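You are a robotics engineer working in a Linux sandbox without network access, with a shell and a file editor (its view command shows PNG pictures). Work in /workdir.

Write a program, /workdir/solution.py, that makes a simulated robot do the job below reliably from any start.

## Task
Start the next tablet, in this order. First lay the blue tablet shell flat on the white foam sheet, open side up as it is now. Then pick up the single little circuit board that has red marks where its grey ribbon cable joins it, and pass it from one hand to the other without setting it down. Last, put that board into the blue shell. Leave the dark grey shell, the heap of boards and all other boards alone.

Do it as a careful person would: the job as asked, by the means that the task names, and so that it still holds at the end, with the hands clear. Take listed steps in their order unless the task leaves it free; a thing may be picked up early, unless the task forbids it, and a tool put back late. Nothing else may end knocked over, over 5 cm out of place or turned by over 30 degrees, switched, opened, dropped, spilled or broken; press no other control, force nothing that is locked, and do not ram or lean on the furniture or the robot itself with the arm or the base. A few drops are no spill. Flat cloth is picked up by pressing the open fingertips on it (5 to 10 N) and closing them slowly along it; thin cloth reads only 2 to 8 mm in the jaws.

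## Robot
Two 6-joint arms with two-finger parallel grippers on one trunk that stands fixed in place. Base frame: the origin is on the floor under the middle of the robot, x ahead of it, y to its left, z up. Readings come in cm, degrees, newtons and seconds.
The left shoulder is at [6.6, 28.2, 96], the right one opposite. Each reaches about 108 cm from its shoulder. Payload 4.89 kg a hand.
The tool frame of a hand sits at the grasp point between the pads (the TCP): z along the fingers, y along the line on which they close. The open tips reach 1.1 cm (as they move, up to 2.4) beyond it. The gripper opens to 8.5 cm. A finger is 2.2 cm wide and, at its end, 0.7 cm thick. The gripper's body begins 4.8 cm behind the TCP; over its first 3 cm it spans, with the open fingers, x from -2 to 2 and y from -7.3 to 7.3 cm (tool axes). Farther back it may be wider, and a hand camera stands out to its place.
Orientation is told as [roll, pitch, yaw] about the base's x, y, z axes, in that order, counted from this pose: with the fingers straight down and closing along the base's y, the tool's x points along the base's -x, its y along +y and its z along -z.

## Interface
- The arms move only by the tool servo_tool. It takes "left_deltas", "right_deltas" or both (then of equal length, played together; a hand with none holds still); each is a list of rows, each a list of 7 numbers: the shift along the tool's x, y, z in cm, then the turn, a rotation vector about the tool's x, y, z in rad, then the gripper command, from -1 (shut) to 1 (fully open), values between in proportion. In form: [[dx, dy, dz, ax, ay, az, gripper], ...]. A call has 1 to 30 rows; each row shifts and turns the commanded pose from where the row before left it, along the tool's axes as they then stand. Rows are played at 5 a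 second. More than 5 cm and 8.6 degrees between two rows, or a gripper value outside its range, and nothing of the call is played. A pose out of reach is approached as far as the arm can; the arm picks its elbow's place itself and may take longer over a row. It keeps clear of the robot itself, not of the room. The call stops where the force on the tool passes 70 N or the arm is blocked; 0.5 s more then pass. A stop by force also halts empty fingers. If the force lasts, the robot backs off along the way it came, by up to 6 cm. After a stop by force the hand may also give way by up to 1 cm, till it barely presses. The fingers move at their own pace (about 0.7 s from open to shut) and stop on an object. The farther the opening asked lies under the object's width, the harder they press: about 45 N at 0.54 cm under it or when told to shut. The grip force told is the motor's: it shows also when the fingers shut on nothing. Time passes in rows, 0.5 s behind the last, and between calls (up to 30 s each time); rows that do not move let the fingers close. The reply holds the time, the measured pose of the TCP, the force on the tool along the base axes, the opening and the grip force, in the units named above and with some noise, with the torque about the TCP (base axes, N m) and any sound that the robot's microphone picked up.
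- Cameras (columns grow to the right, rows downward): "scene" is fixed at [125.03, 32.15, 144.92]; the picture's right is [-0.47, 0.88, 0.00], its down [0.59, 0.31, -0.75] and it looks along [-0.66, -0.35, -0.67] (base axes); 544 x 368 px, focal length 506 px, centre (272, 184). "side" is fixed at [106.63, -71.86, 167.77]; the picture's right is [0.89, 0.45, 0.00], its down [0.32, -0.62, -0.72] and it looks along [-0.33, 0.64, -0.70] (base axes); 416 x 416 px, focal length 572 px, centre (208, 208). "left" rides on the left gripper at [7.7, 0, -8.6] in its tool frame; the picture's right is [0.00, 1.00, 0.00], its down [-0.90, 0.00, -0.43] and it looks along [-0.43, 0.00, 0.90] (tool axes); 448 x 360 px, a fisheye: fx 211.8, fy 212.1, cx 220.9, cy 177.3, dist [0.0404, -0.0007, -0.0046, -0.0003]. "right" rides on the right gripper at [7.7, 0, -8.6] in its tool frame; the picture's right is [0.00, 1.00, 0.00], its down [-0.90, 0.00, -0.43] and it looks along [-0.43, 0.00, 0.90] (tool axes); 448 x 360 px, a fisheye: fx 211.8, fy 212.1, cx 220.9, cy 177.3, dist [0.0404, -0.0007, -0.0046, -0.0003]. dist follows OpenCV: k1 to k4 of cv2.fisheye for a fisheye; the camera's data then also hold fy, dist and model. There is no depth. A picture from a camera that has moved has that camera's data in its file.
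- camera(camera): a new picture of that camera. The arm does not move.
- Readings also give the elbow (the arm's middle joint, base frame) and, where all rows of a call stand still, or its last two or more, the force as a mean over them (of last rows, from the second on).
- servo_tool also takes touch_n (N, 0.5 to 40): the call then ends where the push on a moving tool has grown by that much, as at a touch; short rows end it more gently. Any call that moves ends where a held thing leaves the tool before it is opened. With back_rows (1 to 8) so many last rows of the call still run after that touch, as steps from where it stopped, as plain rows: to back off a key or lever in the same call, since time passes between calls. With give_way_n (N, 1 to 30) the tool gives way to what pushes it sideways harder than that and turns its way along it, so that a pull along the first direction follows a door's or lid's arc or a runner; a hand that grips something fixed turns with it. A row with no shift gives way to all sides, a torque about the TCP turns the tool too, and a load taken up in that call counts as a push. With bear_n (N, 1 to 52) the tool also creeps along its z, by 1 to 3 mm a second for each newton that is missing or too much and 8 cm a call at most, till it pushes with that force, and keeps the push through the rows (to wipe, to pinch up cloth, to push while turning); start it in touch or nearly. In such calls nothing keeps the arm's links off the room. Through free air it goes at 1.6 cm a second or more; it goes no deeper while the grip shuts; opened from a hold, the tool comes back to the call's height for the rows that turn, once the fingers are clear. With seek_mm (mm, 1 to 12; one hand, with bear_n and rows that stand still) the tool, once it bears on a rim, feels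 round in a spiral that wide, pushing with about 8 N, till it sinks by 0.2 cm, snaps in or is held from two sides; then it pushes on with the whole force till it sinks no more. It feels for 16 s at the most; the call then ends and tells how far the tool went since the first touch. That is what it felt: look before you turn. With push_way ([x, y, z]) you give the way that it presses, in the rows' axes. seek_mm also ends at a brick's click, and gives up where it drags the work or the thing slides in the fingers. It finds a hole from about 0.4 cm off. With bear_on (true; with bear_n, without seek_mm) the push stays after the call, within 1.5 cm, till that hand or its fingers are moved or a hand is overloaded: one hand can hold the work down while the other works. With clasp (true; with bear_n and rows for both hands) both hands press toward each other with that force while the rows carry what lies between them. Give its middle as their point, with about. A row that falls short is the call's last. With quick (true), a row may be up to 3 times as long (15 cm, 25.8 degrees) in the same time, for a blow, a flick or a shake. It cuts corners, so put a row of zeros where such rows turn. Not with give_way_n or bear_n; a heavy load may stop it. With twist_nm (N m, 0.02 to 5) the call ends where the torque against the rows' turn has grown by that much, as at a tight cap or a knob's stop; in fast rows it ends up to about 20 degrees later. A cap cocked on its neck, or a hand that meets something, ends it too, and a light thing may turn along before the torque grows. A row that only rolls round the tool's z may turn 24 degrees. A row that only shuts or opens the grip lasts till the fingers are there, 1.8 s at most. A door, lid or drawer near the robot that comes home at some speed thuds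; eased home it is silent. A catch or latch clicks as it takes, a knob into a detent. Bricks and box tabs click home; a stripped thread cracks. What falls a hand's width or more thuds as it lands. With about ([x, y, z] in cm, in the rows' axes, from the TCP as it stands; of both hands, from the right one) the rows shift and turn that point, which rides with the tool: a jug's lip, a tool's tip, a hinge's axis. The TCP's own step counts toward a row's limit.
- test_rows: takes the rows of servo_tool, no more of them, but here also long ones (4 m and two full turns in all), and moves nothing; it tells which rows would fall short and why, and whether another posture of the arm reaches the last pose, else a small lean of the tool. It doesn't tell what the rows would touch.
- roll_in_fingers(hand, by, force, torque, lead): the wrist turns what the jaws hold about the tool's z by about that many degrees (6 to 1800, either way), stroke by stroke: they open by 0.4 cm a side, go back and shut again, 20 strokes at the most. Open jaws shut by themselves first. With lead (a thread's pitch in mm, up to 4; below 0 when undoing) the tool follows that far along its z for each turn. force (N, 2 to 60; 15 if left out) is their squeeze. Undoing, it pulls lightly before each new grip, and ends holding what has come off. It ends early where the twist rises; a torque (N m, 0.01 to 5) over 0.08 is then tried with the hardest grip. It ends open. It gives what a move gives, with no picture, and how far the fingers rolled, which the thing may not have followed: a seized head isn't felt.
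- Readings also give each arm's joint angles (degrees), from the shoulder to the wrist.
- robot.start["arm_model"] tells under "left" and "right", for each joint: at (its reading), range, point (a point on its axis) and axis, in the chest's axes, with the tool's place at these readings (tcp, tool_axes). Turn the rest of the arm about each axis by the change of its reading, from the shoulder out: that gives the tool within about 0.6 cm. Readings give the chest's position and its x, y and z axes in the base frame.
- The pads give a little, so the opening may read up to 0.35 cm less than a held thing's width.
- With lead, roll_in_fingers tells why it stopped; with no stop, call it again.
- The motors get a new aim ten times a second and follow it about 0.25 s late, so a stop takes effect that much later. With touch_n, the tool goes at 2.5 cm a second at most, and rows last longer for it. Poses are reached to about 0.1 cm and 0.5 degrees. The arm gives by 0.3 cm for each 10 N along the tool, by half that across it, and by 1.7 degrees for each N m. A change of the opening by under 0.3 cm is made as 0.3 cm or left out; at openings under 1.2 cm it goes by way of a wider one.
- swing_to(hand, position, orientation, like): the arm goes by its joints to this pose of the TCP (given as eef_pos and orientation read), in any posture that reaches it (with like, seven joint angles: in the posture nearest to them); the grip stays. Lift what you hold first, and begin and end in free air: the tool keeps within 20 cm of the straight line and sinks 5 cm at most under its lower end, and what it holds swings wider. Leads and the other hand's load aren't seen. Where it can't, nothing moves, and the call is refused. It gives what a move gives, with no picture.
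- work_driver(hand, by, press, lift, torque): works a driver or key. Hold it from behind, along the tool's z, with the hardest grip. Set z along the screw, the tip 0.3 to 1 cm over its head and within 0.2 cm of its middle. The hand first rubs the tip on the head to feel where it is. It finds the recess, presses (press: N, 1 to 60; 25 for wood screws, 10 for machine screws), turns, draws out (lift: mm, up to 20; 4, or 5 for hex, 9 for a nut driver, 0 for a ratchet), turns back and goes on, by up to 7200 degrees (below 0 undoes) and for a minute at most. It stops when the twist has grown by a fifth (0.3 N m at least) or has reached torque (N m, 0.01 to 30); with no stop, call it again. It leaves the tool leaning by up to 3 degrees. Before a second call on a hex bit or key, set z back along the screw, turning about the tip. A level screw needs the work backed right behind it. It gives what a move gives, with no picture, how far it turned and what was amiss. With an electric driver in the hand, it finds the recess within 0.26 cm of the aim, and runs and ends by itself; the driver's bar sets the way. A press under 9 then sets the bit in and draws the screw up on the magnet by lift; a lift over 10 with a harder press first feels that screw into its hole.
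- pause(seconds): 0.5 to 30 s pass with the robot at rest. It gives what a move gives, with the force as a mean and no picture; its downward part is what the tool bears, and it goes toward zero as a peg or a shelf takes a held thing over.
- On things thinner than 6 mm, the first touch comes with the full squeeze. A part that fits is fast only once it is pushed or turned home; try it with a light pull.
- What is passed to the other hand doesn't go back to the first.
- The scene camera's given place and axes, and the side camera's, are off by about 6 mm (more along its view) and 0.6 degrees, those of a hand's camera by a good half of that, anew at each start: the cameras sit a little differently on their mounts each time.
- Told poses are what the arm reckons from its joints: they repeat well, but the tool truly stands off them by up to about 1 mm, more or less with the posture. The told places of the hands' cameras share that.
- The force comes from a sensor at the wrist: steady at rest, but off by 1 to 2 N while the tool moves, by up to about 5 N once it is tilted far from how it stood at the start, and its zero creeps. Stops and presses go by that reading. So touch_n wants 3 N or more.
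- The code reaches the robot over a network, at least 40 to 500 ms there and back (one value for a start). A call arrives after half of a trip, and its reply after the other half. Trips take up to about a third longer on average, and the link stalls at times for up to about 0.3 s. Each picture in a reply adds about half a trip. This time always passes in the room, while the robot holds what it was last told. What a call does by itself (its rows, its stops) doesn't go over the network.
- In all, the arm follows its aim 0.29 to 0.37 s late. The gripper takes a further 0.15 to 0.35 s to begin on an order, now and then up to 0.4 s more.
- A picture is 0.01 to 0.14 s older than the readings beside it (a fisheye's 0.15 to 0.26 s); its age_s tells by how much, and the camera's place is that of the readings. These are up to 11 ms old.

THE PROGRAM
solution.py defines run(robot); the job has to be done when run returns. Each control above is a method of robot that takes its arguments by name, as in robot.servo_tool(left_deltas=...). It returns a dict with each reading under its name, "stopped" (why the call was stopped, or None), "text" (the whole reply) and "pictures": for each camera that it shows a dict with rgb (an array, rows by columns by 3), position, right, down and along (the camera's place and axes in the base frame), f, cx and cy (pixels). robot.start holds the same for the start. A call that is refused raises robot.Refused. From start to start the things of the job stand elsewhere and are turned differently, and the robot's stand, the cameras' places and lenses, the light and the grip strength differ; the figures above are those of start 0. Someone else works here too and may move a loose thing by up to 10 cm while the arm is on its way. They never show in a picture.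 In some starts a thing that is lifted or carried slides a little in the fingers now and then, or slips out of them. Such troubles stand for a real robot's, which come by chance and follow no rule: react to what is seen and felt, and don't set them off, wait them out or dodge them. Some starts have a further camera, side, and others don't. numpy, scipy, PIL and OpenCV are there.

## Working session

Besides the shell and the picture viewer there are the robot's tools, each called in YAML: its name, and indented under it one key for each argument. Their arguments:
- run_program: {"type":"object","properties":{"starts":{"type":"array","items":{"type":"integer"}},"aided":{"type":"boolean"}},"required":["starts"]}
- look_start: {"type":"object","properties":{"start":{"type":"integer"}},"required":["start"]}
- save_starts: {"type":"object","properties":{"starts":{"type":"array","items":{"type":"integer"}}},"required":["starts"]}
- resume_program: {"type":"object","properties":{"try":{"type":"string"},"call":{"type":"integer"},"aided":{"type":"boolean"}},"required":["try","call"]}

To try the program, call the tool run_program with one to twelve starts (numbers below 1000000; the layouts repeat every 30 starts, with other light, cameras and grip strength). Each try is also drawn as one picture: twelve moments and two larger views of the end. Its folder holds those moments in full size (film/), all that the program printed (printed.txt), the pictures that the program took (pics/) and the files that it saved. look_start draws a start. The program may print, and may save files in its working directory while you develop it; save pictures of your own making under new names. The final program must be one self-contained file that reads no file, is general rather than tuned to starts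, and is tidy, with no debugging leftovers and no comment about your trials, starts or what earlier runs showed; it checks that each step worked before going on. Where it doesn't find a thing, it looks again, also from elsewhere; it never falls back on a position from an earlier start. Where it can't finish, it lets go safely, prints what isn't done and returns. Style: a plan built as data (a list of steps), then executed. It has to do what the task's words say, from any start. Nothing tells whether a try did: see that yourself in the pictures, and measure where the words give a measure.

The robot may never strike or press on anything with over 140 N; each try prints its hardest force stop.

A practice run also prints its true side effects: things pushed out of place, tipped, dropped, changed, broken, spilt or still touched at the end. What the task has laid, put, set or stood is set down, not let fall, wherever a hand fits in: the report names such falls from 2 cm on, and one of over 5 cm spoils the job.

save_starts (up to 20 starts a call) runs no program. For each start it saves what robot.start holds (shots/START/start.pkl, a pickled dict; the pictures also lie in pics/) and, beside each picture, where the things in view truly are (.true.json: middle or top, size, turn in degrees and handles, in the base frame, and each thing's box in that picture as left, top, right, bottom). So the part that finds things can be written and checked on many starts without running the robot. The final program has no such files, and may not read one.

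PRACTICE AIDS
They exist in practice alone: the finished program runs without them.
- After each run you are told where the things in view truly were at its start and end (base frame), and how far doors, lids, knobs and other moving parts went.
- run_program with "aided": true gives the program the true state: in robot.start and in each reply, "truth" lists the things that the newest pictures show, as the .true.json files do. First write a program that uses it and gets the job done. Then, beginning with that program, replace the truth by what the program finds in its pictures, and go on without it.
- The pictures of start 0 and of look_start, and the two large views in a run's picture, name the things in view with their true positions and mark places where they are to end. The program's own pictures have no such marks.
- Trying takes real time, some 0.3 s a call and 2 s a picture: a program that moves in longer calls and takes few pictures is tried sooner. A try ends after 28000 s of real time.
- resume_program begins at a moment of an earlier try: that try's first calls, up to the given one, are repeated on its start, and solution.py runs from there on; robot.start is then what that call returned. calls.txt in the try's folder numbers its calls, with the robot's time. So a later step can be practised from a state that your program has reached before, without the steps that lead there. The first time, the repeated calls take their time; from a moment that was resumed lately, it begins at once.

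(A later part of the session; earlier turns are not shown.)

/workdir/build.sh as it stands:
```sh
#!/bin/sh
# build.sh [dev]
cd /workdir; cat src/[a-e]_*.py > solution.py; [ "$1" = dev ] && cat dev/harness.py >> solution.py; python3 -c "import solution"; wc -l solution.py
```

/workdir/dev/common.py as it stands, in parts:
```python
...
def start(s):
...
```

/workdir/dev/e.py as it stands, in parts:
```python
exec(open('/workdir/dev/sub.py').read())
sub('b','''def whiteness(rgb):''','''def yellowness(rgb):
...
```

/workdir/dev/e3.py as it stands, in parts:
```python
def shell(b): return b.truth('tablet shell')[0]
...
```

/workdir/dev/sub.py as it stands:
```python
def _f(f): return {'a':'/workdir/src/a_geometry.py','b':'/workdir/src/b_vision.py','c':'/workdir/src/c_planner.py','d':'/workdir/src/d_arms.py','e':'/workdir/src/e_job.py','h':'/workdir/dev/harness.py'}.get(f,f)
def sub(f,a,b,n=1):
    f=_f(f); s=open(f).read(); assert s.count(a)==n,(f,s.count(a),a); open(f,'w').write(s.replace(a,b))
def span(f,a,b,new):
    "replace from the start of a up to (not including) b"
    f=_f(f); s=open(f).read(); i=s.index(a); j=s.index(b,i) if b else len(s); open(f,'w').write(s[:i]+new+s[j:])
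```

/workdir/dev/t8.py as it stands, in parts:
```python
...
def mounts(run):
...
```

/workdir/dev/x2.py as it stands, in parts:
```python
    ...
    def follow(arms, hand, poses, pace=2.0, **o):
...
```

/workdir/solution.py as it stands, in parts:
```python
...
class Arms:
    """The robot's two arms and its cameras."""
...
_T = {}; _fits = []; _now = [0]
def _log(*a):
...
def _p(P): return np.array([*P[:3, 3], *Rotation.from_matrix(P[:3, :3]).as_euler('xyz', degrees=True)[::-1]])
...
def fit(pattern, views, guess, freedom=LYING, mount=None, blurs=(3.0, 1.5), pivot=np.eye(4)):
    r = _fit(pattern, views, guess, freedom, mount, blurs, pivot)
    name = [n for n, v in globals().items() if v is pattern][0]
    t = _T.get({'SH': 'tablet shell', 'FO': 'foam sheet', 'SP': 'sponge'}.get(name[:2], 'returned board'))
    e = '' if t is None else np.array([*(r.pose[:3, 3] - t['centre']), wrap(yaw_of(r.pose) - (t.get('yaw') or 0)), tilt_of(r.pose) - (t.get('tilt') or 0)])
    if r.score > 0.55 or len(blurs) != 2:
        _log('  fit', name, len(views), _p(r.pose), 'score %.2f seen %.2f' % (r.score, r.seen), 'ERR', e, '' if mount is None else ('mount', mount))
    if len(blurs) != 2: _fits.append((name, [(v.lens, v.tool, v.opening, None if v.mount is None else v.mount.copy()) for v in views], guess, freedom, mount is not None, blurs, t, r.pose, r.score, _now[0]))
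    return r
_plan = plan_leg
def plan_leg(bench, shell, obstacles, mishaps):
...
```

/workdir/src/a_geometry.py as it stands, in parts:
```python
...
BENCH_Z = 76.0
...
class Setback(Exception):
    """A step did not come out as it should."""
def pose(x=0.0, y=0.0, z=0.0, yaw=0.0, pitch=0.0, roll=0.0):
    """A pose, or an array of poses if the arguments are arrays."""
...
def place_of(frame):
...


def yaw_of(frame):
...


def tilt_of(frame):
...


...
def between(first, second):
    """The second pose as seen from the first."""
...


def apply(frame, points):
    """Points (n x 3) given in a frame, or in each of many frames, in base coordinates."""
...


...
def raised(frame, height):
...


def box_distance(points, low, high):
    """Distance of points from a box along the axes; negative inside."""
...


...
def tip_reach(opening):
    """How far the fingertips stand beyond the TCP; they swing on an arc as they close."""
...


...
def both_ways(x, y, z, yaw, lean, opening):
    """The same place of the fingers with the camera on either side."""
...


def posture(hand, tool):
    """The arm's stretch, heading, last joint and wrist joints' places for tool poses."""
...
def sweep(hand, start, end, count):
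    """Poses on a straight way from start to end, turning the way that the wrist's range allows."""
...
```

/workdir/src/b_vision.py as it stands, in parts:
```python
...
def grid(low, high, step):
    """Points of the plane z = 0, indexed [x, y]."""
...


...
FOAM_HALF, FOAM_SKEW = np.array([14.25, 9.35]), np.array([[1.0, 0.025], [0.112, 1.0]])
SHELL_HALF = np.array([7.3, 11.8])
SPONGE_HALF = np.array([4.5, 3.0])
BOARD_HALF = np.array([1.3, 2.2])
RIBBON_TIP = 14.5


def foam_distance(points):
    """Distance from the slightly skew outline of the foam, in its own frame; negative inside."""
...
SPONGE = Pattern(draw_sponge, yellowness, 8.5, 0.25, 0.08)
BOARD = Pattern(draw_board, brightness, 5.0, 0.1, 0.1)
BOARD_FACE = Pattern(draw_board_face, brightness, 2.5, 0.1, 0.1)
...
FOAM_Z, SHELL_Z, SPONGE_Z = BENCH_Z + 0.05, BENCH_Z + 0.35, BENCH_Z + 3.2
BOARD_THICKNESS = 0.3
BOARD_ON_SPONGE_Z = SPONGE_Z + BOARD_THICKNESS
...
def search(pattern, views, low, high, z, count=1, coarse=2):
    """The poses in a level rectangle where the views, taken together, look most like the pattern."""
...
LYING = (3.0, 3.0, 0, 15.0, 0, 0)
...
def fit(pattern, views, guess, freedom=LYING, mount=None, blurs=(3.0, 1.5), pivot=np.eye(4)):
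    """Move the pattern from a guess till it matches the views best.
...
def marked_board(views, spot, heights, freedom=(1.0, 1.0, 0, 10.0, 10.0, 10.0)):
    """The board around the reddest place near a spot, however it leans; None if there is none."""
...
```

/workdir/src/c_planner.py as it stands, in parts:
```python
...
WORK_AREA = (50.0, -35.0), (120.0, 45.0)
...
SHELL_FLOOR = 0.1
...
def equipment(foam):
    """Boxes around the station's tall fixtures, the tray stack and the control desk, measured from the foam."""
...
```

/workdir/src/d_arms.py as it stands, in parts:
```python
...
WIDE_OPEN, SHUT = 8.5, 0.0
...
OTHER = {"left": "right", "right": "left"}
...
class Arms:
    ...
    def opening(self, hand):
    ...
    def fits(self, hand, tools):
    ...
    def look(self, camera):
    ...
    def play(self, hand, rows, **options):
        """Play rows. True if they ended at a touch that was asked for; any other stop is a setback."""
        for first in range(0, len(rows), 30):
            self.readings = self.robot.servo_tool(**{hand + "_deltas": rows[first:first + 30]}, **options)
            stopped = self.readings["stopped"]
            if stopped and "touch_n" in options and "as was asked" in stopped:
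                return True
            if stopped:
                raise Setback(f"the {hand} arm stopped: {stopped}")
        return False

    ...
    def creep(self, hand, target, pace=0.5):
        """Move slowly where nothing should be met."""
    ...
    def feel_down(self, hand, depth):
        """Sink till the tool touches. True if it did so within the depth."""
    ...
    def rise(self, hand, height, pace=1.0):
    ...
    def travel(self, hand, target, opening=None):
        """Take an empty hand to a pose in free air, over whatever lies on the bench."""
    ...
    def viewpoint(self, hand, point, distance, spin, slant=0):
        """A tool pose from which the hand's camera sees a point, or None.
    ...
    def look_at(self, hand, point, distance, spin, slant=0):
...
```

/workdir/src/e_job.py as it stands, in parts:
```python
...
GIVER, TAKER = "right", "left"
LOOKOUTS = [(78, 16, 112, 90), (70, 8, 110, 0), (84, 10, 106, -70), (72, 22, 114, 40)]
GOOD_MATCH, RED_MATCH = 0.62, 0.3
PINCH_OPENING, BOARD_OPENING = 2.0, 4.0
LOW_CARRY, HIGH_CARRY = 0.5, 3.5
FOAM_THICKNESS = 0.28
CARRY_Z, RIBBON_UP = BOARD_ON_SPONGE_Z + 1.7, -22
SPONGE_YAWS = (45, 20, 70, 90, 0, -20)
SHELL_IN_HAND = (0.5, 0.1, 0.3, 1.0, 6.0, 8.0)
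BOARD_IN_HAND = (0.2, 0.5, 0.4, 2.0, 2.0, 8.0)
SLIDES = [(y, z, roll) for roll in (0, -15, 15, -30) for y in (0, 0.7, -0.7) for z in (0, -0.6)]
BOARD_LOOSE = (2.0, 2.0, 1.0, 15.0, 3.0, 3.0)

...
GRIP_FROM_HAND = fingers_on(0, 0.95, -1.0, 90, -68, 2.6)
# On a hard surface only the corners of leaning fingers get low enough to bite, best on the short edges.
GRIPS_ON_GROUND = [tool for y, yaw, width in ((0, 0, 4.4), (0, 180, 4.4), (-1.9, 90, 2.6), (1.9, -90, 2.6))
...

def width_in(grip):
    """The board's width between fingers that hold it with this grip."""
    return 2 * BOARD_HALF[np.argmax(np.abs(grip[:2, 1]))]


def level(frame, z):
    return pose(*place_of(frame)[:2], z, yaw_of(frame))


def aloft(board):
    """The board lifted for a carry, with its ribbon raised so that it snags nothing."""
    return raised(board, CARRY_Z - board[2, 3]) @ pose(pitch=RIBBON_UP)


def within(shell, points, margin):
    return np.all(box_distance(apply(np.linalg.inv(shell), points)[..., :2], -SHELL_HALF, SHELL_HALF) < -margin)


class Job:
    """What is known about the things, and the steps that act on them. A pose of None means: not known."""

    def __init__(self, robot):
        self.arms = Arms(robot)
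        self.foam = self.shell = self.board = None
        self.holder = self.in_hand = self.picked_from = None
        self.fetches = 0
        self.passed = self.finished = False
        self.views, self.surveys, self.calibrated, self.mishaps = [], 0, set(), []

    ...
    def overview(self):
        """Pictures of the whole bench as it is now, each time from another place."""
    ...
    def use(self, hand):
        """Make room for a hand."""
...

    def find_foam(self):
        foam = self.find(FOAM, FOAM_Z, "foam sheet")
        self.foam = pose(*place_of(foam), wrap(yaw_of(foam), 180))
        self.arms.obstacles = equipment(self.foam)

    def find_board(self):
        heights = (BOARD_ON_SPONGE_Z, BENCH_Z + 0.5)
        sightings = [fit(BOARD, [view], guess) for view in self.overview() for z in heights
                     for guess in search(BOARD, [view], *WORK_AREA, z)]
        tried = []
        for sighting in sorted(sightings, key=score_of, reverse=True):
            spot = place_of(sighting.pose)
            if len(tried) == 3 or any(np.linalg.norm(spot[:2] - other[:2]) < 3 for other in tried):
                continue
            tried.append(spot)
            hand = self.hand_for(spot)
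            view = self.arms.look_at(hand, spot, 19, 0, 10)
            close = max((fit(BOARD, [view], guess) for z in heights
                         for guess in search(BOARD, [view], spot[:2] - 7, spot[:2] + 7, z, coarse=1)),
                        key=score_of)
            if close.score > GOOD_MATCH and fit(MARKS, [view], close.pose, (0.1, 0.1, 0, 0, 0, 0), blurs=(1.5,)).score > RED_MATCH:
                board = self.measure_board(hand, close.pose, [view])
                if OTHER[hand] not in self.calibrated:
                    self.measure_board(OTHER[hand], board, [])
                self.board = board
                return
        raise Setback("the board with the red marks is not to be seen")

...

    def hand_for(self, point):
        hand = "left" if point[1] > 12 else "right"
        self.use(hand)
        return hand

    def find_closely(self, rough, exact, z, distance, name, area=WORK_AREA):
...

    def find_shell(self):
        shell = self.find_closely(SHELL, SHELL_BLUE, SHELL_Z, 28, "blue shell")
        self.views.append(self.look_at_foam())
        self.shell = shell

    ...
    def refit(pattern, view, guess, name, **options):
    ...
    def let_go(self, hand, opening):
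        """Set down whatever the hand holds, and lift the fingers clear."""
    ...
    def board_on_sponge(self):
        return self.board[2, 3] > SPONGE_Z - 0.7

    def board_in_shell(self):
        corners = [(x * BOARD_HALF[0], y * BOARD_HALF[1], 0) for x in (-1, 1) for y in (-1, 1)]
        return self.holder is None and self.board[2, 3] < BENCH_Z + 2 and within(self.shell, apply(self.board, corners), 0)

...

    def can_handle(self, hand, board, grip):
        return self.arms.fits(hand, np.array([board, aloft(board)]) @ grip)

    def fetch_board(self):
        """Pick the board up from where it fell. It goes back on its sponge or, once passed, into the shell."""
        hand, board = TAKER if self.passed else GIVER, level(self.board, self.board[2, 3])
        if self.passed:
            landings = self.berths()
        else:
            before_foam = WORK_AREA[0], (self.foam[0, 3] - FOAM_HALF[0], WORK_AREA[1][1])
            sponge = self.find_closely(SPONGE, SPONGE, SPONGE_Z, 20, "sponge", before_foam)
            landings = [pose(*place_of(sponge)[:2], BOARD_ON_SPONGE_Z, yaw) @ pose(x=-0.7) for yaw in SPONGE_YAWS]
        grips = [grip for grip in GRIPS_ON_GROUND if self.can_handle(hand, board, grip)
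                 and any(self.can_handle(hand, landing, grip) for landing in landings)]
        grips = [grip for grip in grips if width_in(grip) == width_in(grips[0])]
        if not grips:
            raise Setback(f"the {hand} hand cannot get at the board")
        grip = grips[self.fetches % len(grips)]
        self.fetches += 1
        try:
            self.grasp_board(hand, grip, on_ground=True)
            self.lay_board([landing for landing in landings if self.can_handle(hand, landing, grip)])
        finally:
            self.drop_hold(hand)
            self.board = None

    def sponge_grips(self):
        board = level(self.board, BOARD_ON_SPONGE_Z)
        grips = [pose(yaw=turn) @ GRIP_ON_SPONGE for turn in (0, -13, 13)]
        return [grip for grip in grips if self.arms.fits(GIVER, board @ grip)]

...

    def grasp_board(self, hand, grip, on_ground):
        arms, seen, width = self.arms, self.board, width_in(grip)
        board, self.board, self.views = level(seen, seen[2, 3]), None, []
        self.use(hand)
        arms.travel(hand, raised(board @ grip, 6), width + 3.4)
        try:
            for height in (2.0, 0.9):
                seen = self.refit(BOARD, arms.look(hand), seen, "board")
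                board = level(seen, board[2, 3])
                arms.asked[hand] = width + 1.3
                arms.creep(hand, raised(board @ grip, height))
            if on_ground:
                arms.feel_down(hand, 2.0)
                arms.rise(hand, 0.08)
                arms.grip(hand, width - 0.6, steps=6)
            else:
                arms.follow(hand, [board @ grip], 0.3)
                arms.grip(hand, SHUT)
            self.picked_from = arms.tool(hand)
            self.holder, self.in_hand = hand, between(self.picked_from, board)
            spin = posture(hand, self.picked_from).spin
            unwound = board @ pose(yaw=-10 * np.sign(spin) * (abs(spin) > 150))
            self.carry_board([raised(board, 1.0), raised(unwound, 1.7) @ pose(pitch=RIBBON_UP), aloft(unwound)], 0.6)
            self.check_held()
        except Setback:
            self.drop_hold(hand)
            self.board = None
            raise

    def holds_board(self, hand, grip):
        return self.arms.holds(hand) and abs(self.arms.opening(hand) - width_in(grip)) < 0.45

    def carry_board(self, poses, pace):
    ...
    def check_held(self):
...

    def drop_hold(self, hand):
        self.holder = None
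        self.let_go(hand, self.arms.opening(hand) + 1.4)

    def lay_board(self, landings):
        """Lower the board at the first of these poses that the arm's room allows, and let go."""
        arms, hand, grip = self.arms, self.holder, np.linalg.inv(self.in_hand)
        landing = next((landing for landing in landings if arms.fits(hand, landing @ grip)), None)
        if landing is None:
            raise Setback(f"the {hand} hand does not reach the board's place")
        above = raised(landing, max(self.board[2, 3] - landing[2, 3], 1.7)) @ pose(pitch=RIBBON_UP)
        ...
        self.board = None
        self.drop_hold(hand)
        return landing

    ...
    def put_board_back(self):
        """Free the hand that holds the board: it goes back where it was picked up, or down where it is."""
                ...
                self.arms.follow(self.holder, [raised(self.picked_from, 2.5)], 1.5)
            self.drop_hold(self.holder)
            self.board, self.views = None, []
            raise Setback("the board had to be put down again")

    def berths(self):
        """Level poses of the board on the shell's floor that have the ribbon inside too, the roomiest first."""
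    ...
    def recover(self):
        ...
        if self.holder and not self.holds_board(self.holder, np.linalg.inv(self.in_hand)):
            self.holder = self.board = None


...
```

```bash
cd /workdir && cp -r src dev/src_bak2 && python3 - <<'EOF'
exec(open('/workdir/dev/sub.py').read())
span('e','LOOKOUTS =','GOOD_MATCH','''LOOKOUTS = [(78, 16, 112, 90), (70, 8, 110, 0), (84, 10, 106, -70), (72, 22, 114, 40)]
AROUND = [(17, 80, 0), (17, 0, 32), (17, -80, 0)]
''')
sub('e','GOOD_MATCH, RED_MATCH = 0.62, 0.3\n','GOOD_MATCH = 0.62\n')
sub('e','FOAM_THICKNESS = 0.28\n','FOAM_THICKNESS, RIM_HEIGHT = 0.28, 0.7\nBOARD_HEIGHTS = np.linspace(BENCH_Z + 0.4, BOARD_ON_SPONGE_Z, 4)\n')
sub('e','SPONGE_YAWS = (45, 20, 70, 90, 0, -20)\n','')
sub('e','BOARD_LOOSE = (2.0, 2.0, 1.0, 15.0, 3.0, 3.0)','BOARD_LOOSE = (1.0, 1.0, 1.0, 10.0, 6.0, 10.0)')
span('e','# On a hard surface only','def width_in','''# Grips of a fallen board, each with a cost. On a hard surface only the corners of leaning fingers get
# low enough to bite, best on the short edges; upright fingers serve where an end of the board is raised.
LEANS = (25, 35, 15, 45)
GRIPS_ON_GROUND = [(tool, cost + abs(lean - 25) / 500) for side in (-1, 1)
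                   for y, yaw, width, leans, cost in ((0, 90 + 90 * side, 4.4, LEANS, 0), (1.9 * side, -90 * side, 2.6, LEANS, 0.15),
                                                      (1.75 * side, 90, 2.6, (0,), 0.25))
                   for lean in leans for tool in both_ways(0, y, 0, yaw, lean, width)]


''')
span('e','def width_in','def within','''def width_in(grip):
    """The board's width between fingers that hold it with this grip."""
    return 2 * BOARD_HALF[np.argmax(np.abs(grip[:2, 1]))]


def bite(grip):
    """How deep the board's edge lies within the pad, for the finger that has less of it."""
    axis = np.argmax(np.abs(grip[:2, 1]))
    outline = grid((-1, -1), (1, 1), 0.05) * [*BOARD_HALF, 0] - [0, 0, BOARD_THICKNESS / 2]
    edges = apply(np.linalg.inv(grip), outline.take([0, -1], axis).swapaxes(0, axis))
    depth = np.minimum(tip_reach(width_in(grip)) - edges[..., 2], 1.1 - np.abs(edges[..., 0]))
    return depth.max(1).min() * abs(grip[axis, 1]) - (1 - abs(grip[axis, 1]))


def level(frame, z):
    return pose(*place_of(frame)[:2], z, yaw_of(frame))


def aloft(board):
    """The board lifted for a carry, with its ribbon raised so that it snags nothing."""
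    return level(board, CARRY_Z) @ pose(pitch=RIBBON_UP)


''')
sub('e','''        self.foam = self.shell = self.board = None
        self.holder = self.in_hand = self.picked_from = None
        self.fetches = 0
''','''        self.foam = self.shell = self.board = self.lost_at = None
        self.holder = self.in_hand = self.picked_from = None
        self.failed_grips = []
''')
sub('e','''        self.arms.obstacles = equipment(self.foam)
''','''        self.arms.obstacles = self.arms.obstacles or equipment(self.foam)
''')
sub('e','''    def find_foam(self):
''','''    def find_foam(self):
        self.put_board_back()
''')
span('e','    def find_board(self):','    def hand_for','''    def board_spots(self):
        """Where to look for the board: where it left the hand, then what the overview shows clear of the heap."""
        if self.lost_at is not None:
            spot, self.lost_at = self.lost_at, None
            yield np.array([*spot[:2], SPONGE_Z])
        area = (WORK_AREA[0][0], self.foam[1, 3] - HEAP_GAP), WORK_AREA[1]
        sightings = [fit(BOARD, [view], guess) for view in self.overview() for z in BOARD_HEIGHTS[[0, -1]]
                     for guess in search(BOARD, [view], *area, z)]
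        tried = []
        for sighting in sorted(sightings, key=score_of, reverse=True):
            spot = place_of(sighting.pose)
            if len(tried) < 3 and all(np.linalg.norm(spot[:2] - other[:2]) > 4 for other in tried):
                tried.append(spot)
                yield spot

    def find_board(self):
        for spot in self.board_spots():
            hand = self.hand_for(spot)
            views = [self.arms.look_at(hand, spot, 19, 0, 10)]
            close = marked_board(views, spot, BOARD_HEIGHTS)
            if close:
                break
        else:
            raise Setback("the board with the red marks is not to be seen")
        spot = place_of(close.pose)
        if len(self.calibrated) < 2:
            lying = max((fit(BOARD, views, guess) for z in BOARD_HEIGHTS[[0, -1]]
                         for guess in search(BOARD, views, spot[:2] - 3, spot[:2] + 3, z, coarse=1)), key=score_of)
            board = self.calibrate(hand, lying.pose, views)
            self.calibrate(OTHER[hand], board, [])
            self.board = board
            return
        sighting = marked_board(views + self.look_around(hand, spot), spot, BOARD_HEIGHTS, BOARD_LOOSE)
        if not sighting:
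            raise Setback("the pictures of the board do not agree")
        self.board = sighting.pose

    def look_around(self, hand, point):
        self.use(hand)
        views = [self.arms.look_at(hand, point, *way) for way in AROUND if self.arms.viewpoint(hand, point, *way) is not None]
        if len(views) < 2:
            raise Setback(f"the {hand} hand cannot look at the board from two sides")
        return views

    def calibrate(self, hand, guess, views):
        """Seen from several sides, the lying board shows both its own pose and how the camera sits on the hand."""
        views = views + self.look_around(hand, place_of(guess))
        mount = self.arms.mounts[hand]
        sighting = fit(BOARD, views, guess, LYING, mount, (5.0, 3.0, 1.5))
        if sighting.score < GOOD_MATCH or np.linalg.norm(mount) > 1.5:
            mount[:] = 0
            raise Setback("the pictures of the board do not agree")
        self.calibrated.add(hand)
        self.views += views
        return sighting.pose

''')
sub('e','GOOD_MATCH = 0.62\n','GOOD_MATCH = 0.62\nHEAP_GAP = 15.0\n')
sub('e','''    def find_shell(self):
''','''    def find_shell(self):
        self.put_board_back()
''')
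sub('e','return self.board[2, 3] > SPONGE_Z - 0.7','return self.board[2, 3] > SPONGE_Z - 0.5 and tilt_of(self.board) < 15')
span('e','    def can_handle(self','    def sponge_grips','''    def ground(self, points, sponge):
        """The height of what lies under points: bench, foam, shell, ribbon, or the sponge as far as it gives."""
        on_foam, on_shell, on_sponge, on_board = (apply(np.linalg.inv(frame), points)[..., :2]
                                                  for frame in (self.foam, self.shell, sponge, level(self.board, 0)))
        wall = box_distance(on_shell, -SHELL_HALF, SHELL_HALF)
        height = BENCH_Z + FOAM_THICKNESS * (foam_distance(on_foam) < 0) + np.select([wall > 0.2, wall > -0.8], [0, RIM_HEIGHT], SHELL_FLOOR)
        height[box_distance(on_sponge, -SPONGE_HALF, SPONGE_HALF) < 0.2] = SPONGE_Z - 0.45
        return np.maximum(height, (self.board[2, 3] - 0.1) * (box_distance(on_board, (0, -0.5), (RIBBON_TIP, 0.5)) < 0))

    def ground_grips(self, sponge):
        """Grips of the fallen board with the fingers as low as they get, and their numbers; the surest first."""
        lowest = level(self.board, apply(self.board, BOARD_CORNERS)[:, 2].min() - 0.7)
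        grips = []
        for number, (tool, cost) in enumerate(GRIPS_ON_GROUND):
            half = width_in(tool) / 2
            tip = grid((-1.1, half), (1.1, half + 1.35), 0.22).reshape(-1, 3) + [0, 0, tip_reach(2 * half)]
            tips = apply(lowest @ tool, np.concatenate([tip, tip * [1, -1, 1]]))
            grip = between(self.board, raised(lowest @ tool, max(np.max(self.ground(tips, sponge) - tips[:, 2]), 0)))
            grips.append((cost + 0.1 * self.failed_grips.count(number) - min(bite(grip), 0.5), number, grip))
        return [(number, grip) for _, number, grip in sorted(grips)]

    def can_carry(self, hand, grip, landing):
        """Whether the hand gets the board from where it lies to a landing without a long turn of the wrist."""
        first, last = aloft(self.board) @ grip, aloft(landing) @ grip
        way = np.array([self.board @ grip, first, *sweep(hand, first, last, 8), landing @ grip])
        return self.arms.fits(hand, way) and np.ptp(posture(hand, way).spin) < 130

    def fetch_board(self):
        """Pick the board up from where it fell. It goes back on its sponge or, once passed, into the shell."""
        before_foam = WORK_AREA[0], (self.foam[0, 3] - FOAM_HALF[0], WORK_AREA[1][1])
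        sponge = self.find_closely(SPONGE, SPONGE, SPONGE_Z, 20, "sponge", before_foam)
        on_sponge = [pose(*place_of(sponge)[:2], BOARD_ON_SPONGE_Z, yaw) @ pose(x=-0.7) for yaw in (45, 20, 70, 90, 0, -20)]
        hand, places = (TAKER, self.berths()) if self.passed else (GIVER, on_sponge)
        for number, grip in self.ground_grips(sponge):
            landings = [landing for landing in places if self.can_carry(hand, grip, landing)]
            if landings:
                break
        else:
            raise Setback(f"the {hand} hand cannot get at the board")
        self.failed_grips.append(number)
        self.shell = None
        self.grasp_board(hand, grip, on_ground=True)
        self.failed_grips.pop()
        try:
            self.lay_board(landings)
        except Setback:
            self.drop_hold(hand)
            raise

''')
span('e','    def grasp_board(self','    def holds_board','''    def grasp_board(self, hand, grip, on_ground):
        arms, board, width = self.arms, self.board, width_in(grip)
        self.board, self.views = None, []
        self.use(hand)
        arms.travel(hand, raised(board @ grip, 6), width + 3.4)
        try:
            for height in (2.0, 0.9):
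                board = self.refit(BOARD_FACE if on_ground else BOARD, arms.look(hand), board, "board")
                arms.asked[hand] = width + 1.3
                arms.creep(hand, raised(board @ grip, height))
            if on_ground:
                arms.feel_down(hand, 1.4)
                arms.rise(hand, 0.08)
                arms.grip(hand, width - 0.7, steps=6)
            else:
                arms.follow(hand, [board @ grip], 0.3)
                arms.grip(hand, SHUT)
            self.picked_from = arms.tool(hand)
            self.holder, self.in_hand = hand, between(self.picked_from, board)
            spin = posture(hand, self.picked_from).spin
            unwound = board @ pose(yaw=-10 * np.sign(spin) * (abs(spin) > 150 and not on_ground))
            self.carry_board([raised(board, 1.0), raised(unwound, 1.7) @ pose(pitch=RIBBON_UP), aloft(unwound)], 0.6)
            self.check_held()
        except Setback:
            self.drop_hold(hand)
            raise

''')
span('e','    def drop_hold','    def lay_board','''    def drop_hold(self, hand):
        """Set the board down under the hand, if it is still there; where it lies then has to be seen anew."""
        self.holder, self.board, self.views, self.lost_at = None, None, [], place_of(self.arms.tool(hand))
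        self.let_go(hand, self.arms.opening(hand) + 1.4)

''')
sub('e','''        self.board = None
        self.drop_hold(hand)
        return landing''','''        self.drop_hold(hand)
        return landing''')
sub('e','''            self.drop_hold(self.holder)
            self.board, self.views = None, []
''','''            self.drop_hold(self.holder)
''')
sub('e','''        corners = [(x * BOARD_HALF[0], y * BOARD_HALF[1], 0) for x in (-1, 1) for y in (-1, 1)]
        return self.holder is None and self.board[2, 3] < BENCH_Z + 2 and within(self.shell, apply(self.board, corners), 0)''',
'''        corners = apply(self.board, BOARD_CORNERS)
        return self.holder is None and self.board[2, 3] < BENCH_Z + 2 and within(self.shell, corners, 0)''')
sub('e','''            self.holder = self.board = None
''','''            self.holder, self.board, self.lost_at = None, None, place_of(self.arms.tool(self.holder))
''')
sub('b','RIBBON_TIP = 14.5\n','BOARD_CORNERS = np.array([(x, y, 0) for x in (-1, 1) for y in (-1, 1)]) * [*BOARD_HALF, 0]\nRIBBON_TIP = 14.5\n')
sub('d','''            if stopped:
                raise''','''            if stopped and "left the tool" in stopped:
                self.asked[hand] = self.opening(hand) + 1
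            if stopped:
                raise''')
EOF
cat > dev/t6.py <<'EOF'
exec(open('/workdir/dev/common.py').read())
class R: start={'pictures':{}}
def name(g):
    up=-g[:3,2]; return '%s y%.1f up(%.1f,%.1f) cam(%.1f,%.1f)'%('short' if width_in(g)>3 else 'long',g[1,3],up[0],up[1],g[0,0],g[1,0])
for dx,dy in ((0,0),(5,5),(-5,-5),(5,-5),(-5,5)):
    job=Job(R); S=pose(dx,dy)
    job.foam=S@pose(97.1,-8.3,76); job.shell=S@pose(97.1,-8.3,76.6,90); job.arms.obstacles=equipment(job.foam); sponge=S@pose(72,-11,79.2,90)
    on=[pose(*place_of(sponge)[:2], BOARD_ON_SPONGE_Z, yaw) @ pose(x=-0.7) for yaw in (45, 20, 70, 90, 0, -20)]
    print(dx,dy)
    for tag,b in (('45',pose(76.7,-9.7,77.95,74,0,45)),('bench',pose(79,-9.5,76.3,62)),('foam',pose(82,-9.5,76.5,55)),('rim',pose(84.1,-9.6,76.95,43,-12,12)),('top',pose(84.9,-9.3,77.25,12)),('in',pose(88,-9,76.6,36)),('in',pose(92.6,-9.4,76.6,15)),('wall',pose(92.6,-12.5,76.6,15)),('edge',pose(75,-10,79.2,80,0,22))):
        job.board=S@b; t0=time.time(); G=job.ground_grips(sponge); o=[]
        for k,(n,g) in enumerate(G):
            L=[round(float(yaw_of(l))) for l in on if job.can_carry('right',g,l)]
            if L: o.append('#%d %d %s b%.2f L%d'%(k,n,name(g),bite(g),L[0]))
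            if len(o)==(2 if (dx,dy)==(0,0) else 1): break
        print('  %5s'%tag,' | '.join(o))
EOF
python3 dev/t6.py
```

```text
0 0
     45 #2 30 long y3.4 up(0.0,0.9) cam(-0.0,-0.5) b0.45 L45 | #6 16 long y-0.9 up(0.0,0.7) cam(0.0,0.7) b0.52 L45
  bench #2 4 short y-0.0 up(-0.3,0.0) cam(1.0,-0.0) b0.11 L45 | #3 5 short y-0.0 up(-0.3,-0.0) cam(-1.0,-0.0) b0.11 L45
   foam #0 26 long y1.9 up(0.0,0.4) cam(-0.0,-0.9) b0.26 L45 | #1 27 long y1.9 up(-0.0,0.4) cam(-0.0,0.9) b0.26 L45
    rim #1 32 long y3.1 up(0.1,0.8) cam(0.1,-0.5) b0.34 L45 | #2 28 long y2.7 up(0.2,0.7) cam(0.1,-0.7) b0.26 L45
    top #0 8 long y-1.9 up(-0.0,-0.4) cam(0.0,0.9) b0.39 L45 | #1 9 long y-1.9 up(-0.0,-0.4) cam(-0.0,-0.9) b0.39 L45
     in #6 16 long y-1.7 up(-0.0,-0.0) cam(0.0,1.0) b0.07 L45 | #7 17 long y-1.7 up(-0.0,-0.0) cam(-0.0,-1.0) b0.07 L45
     in #1 1 short y0.0 up(-0.4,-0.0) cam(-0.9,-0.0) b0.04 L20 | #5 5 short y0.0 up(-0.3,-0.0) cam(-1.0,-0.0) b0.05 L45
   wall #11 1 short y0.0 up(-0.4,-0.0) cam(-0.9,-0.0) b-0.40 L20 | #21 3 short y0.0 up(-0.6,-0.0) cam(-0.8,-0.0) b-0.40 L20
   edge #0 26 long y2.6 up(0.0,0.7) cam(-0.0,-0.7) b0.68 L45 | #1 27 long y2.6 up(-0.0,0.7) cam(-0.0,0.7) b0.68 L45
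5 5
     45 #2 30 long y3.4 up(0.0,0.9) cam(-0.0,-0.5) b0.45 L45
  bench #8 26 long y1.9 up(0.0,0.4) cam(-0.0,-0.9) b0.09 L45
   foam #0 26 long y1.9 up(0.0,0.4) cam(-0.0,-0.9) b0.26 L45
    rim #1 32 long y3.1 up(0.1,0.8) cam(0.1,-0.5) b0.34 L45
    top #8 12 long y-1.4 up(-0.0,-0.3) cam(0.0,1.0) b0.27 L45
     in #12 1 short y0.0 up(-0.4,-0.0) cam(-0.9,-0.0) b-0.40 L20
     in #3 1 short y0.0 up(-0.4,-0.0) cam(-0.9,-0.0) b0.04 L20
   wall #13 1 short y0.0 up(-0.4,-0.0) cam(-0.9,-0.0) b-0.40 L20
   edge #0 26 long y2.6 up(0.0,0.7) cam(-0.0,-0.7) b0.68 L45
-5 -5
     45 #2 30 long y3.4 up(0.0,0.9) cam(-0.0,-0.5) b0.45 L45
  bench #2 5 short y0.0 up(-0.3,-0.0) cam(-1.0,-0.0) b0.11 L45
   foam #0 26 long y1.9 up(0.0,0.4) cam(-0.0,-0.9) b0.26 L45
    rim #1 32 long y3.1 up(0.1,0.8) cam(0.1,-0.5) b0.34 L45
    top #0 8 long y-1.9 up(-0.0,-0.4) cam(0.0,0.9) b0.39 L45
     in #0 8 long y-1.9 up(-0.0,-0.4) cam(0.0,0.9) b0.05 L45
     in #1 1 short y-0.0 up(-0.4,-0.0) cam(-0.9,-0.0) b0.04 L20
   wall #0 26 long y1.9 up(0.0,0.4) cam(-0.0,-0.9) b0.05 L45
   edge #0 26 long y2.6 up(0.0,0.7) cam(-0.0,-0.7) b0.68 L45
5 -5
     45 #2 30 long y3.4 up(0.0,0.9) cam(-0.0,-0.5) b0.45 L45
  bench #2 5 short y-0.0 up(-0.3,-0.0) cam(-1.0,-0.0) b0.11 L45
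   foam #0 26 long y1.9 up(0.0,0.4) cam(-0.0,-0.9) b0.26 L45
    rim #1 32 long y3.1 up(0.1,0.8) cam(0.1,-0.5) b0.34 L45
    top #0 8 long y-1.9 up(-0.0,-0.4) cam(0.0,0.9) b0.39 L45
     in #12 1 short y0.0 up(-0.4,-0.0) cam(-0.9,-0.0) b-0.40 L20
     in #3 1 short y0.0 up(-0.4,-0.0) cam(-0.9,-0.0) b0.04 L20
   wall #11 1 short y0.0 up(-0.4,-0.0) cam(-0.9,-0.0) b-0.40 L20
   edge #0 26 long y2.6 up(0.0,0.7) cam(-0.0,-0.7) b0.68 L45
-5 5
     45 #2 30 long y3.4 up(0.0,0.9) cam(-0.0,-0.5) b0.45 L45
  bench #8 8 long y-1.9 up(-0.0,-0.4) cam(0.0,0.9) b0.09 L45
   foam #0 26 long y1.9 up(0.0,0.4) cam(-0.0,-0.9) b0.26 L45
    rim #1 32 long y3.1 up(0.1,0.8) cam(0.1,-0.5) b0.34 L45
    top #4 16 long y-1.7 up(-0.0,-0.0) cam(0.0,1.0) b0.55 L45
     in #0 8 long y-1.9 up(-0.0,-0.4) cam(0.0,0.9) b0.05 L45
     in #3 1 short y-0.0 up(-0.4,-0.0) cam(-0.9,-0.0) b0.04 L20
   wall #0 26 long y1.9 up(0.0,0.4) cam(-0.0,-0.9) b0.05 L45
   edge #0 26 long y2.6 up(0.0,0.7) cam(-0.0,-0.7) b0.68 L45
```

```bash
cd /workdir && python3 - <<'EOF'
exec(open('/workdir/dev/sub.py').read())
sub('e','return depth.max(1).min() * abs(grip[axis, 1]) - (1 - abs(grip[axis, 1]))','return depth.max(1).min() - 2 * (1 - abs(grip[axis, 1]))')
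sub('e','np.select([wall > 0.2, wall > -0.8]','np.select([wall > 0.2, wall > -0.45]')
sub('e','grid((-1.1, half), (1.1, half + 1.35), 0.22)','grid((-1.1, half), (1.1, half + 1.3), 0.22)')
sub('e','''            grips.append((cost + 0.1 * self.failed_grips.count(number) - min(bite(grip), 0.5), number, grip))''',
'''            merit = min(bite(grip) - cost, 0.25) - abs(155 - tilt_of(grip)) / 500 - 0.1 * self.failed_grips.count(number)
            grips.append((-merit, number, grip))''')
sub('e','GRIPS_ON_GROUND = [(tool, cost + abs(lean - 25) / 500) for','GRIPS_ON_GROUND = [(tool, cost) for')
sub('e','arms.asked[hand] = width + 1.3','arms.asked[hand] = width + (1.1 if on_ground else 1.3)')
EOF
python3 dev/t6.py | head -21
cat > dev/x2.py <<'EOF'
# forced drops during the carry
_st = {'n': 0}
_follow = Arms.follow
_pass = [s for s in PLAN if 'pass the' in s.name][0].act
SHARES = [(0.25, 0.6, 1.0), (0.35, 0.25, 0.8), (0.5, 0.15, 0.7), (0.6, 0.4, 0.9), (0.7, 0.2, 0.5), (0.2, 0.75, 0.3)]
def _drop_pass(job):
    shares = SHARES[int(abs(job.arms.robot.start['left_eef_pos'][0] * 100 + job.arms.robot.start['right_eef_pos'][1] * 137)) % 6]
    if _st['n'] >= len(shares): return _pass(job)
    share = shares[_st['n']]; _st['n'] += 1
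    def follow(arms, hand, poses, pace=2.0, **o):
        Arms.follow = _follow
        n = int(share * len(poses)); _follow(arms, hand, poses[:n], pace)
        _log('FORCED DROP', share); arms.grip(hand, 3.4); arms.look(hand); arms.asked[hand] = 4.4
        raise Setback('forced drop')
    Arms.follow = follow
    return _pass(job)
PLAN = [s._replace(act=_drop_pass if 'pass the' in s.name else s.act, tries=s.tries + 4) for s in PLAN]
EOF
python3 - <<'EOF'
exec(open('/workdir/dev/sub.py').read())
sub('h','''    if r.score > 0.55 or len(blurs) != 2:''','''    if len(blurs) != 2:''')
sub('h','''_plan = plan_leg''','''_marked = marked_board
def marked_board(views, spot, heights, *a):
    r = _marked(views, spot, heights, *a); t = _T.get('returned board')
    _log('  marked', len(views), r and (_p(r.pose), round(r.score, 2)), '' if not (r and t) else ('ERR', r.pose[:3, 3] - t['centre'], t.get('tilt'))); return r
_grasp = Job.grasp_board
def _g(job, hand, grip, on_ground):
    _log('  GRASP', hand, on_ground, job.failed_grips, 'w', width_in(grip), 'bite %.2f' % bite(grip), 'up', -grip[:3, 2]); return _grasp(job, hand, grip, on_ground)
Job.grasp_board = _g
_plan = plan_leg''')
EOF
./build.sh dev && cat dev/x2.py >> solution.py
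```

```text
0 0
     45 #0 16 long y-0.9 up(0.0,0.7) cam(0.0,0.7) b0.52 L45 | #1 17 long y-0.9 up(0.0,0.7) cam(-0.0,-0.7) b0.52 L45
  bench #2 4 short y-0.0 up(-0.3,0.0) cam(1.0,-0.0) b0.11 L45 | #3 5 short y-0.0 up(-0.3,-0.0) cam(-1.0,-0.0) b0.11 L45
   foam #0 26 long y1.9 up(0.0,0.4) cam(-0.0,-0.9) b0.26 L45 | #1 27 long y1.9 up(-0.0,0.4) cam(-0.0,0.9) b0.26 L45
    rim #1 32 long y3.1 up(0.1,0.8) cam(0.1,-0.5) b0.32 L45 | #2 28 long y2.7 up(0.2,0.7) cam(0.1,-0.7) b0.24 L45
    top #0 26 long y1.9 up(0.0,0.4) cam(-0.0,-0.9) b0.39 L45 | #1 27 long y1.9 up(-0.0,0.4) cam(-0.0,0.9) b0.39 L45
     in #1 1 short y0.0 up(-0.4,-0.0) cam(-0.9,-0.0) b0.04 L20 | #2 4 short y0.0 up(-0.3,0.0) cam(1.0,-0.0) b0.05 L45
     in #1 1 short y0.0 up(-0.4,-0.0) cam(-0.9,-0.0) b0.04 L20 | #5 5 short y0.0 up(-0.3,-0.0) cam(-1.0,-0.0) b0.05 L45
   wall #19 1 short y0.0 up(-0.4,-0.0) cam(-0.9,-0.0) b-0.40 L20 | #29 3 short y0.0 up(-0.6,-0.0) cam(-0.8,-0.0) b-0.40 L20
   edge #0 34 long y2.3 up(0.0,0.4) cam(0.0,0.9) b1.01 L45 | #1 35 long y2.3 up(0.0,0.4) cam(-0.0,-0.9) b1.01 L45
5 5
     45 #0 16 long y-0.9 up(0.0,0.7) cam(0.0,0.7) b0.52 L45
  bench #8 26 long y1.9 up(0.0,0.4) cam(-0.0,-0.9) b0.09 L45
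   foam #0 26 long y1.9 up(0.0,0.4) cam(-0.0,-0.9) b0.26 L45
    rim #1 32 long y3.1 up(0.1,0.8) cam(0.1,-0.5) b0.32 L45
    top #16 12 long y-1.4 up(-0.0,-0.3) cam(0.0,1.0) b0.27 L45
     in #1 1 short y0.0 up(-0.4,-0.0) cam(-0.9,-0.0) b0.04 L20
     in #3 1 short y0.0 up(-0.4,-0.0) cam(-0.9,-0.0) b0.04 L20
   wall #21 1 short y0.0 up(-0.4,-0.0) cam(-0.9,-0.0) b-0.40 L20
   edge #0 34 long y2.3 up(0.0,0.4) cam(0.0,0.9) b1.01 L45
-5 -5
1351 solution.py
```

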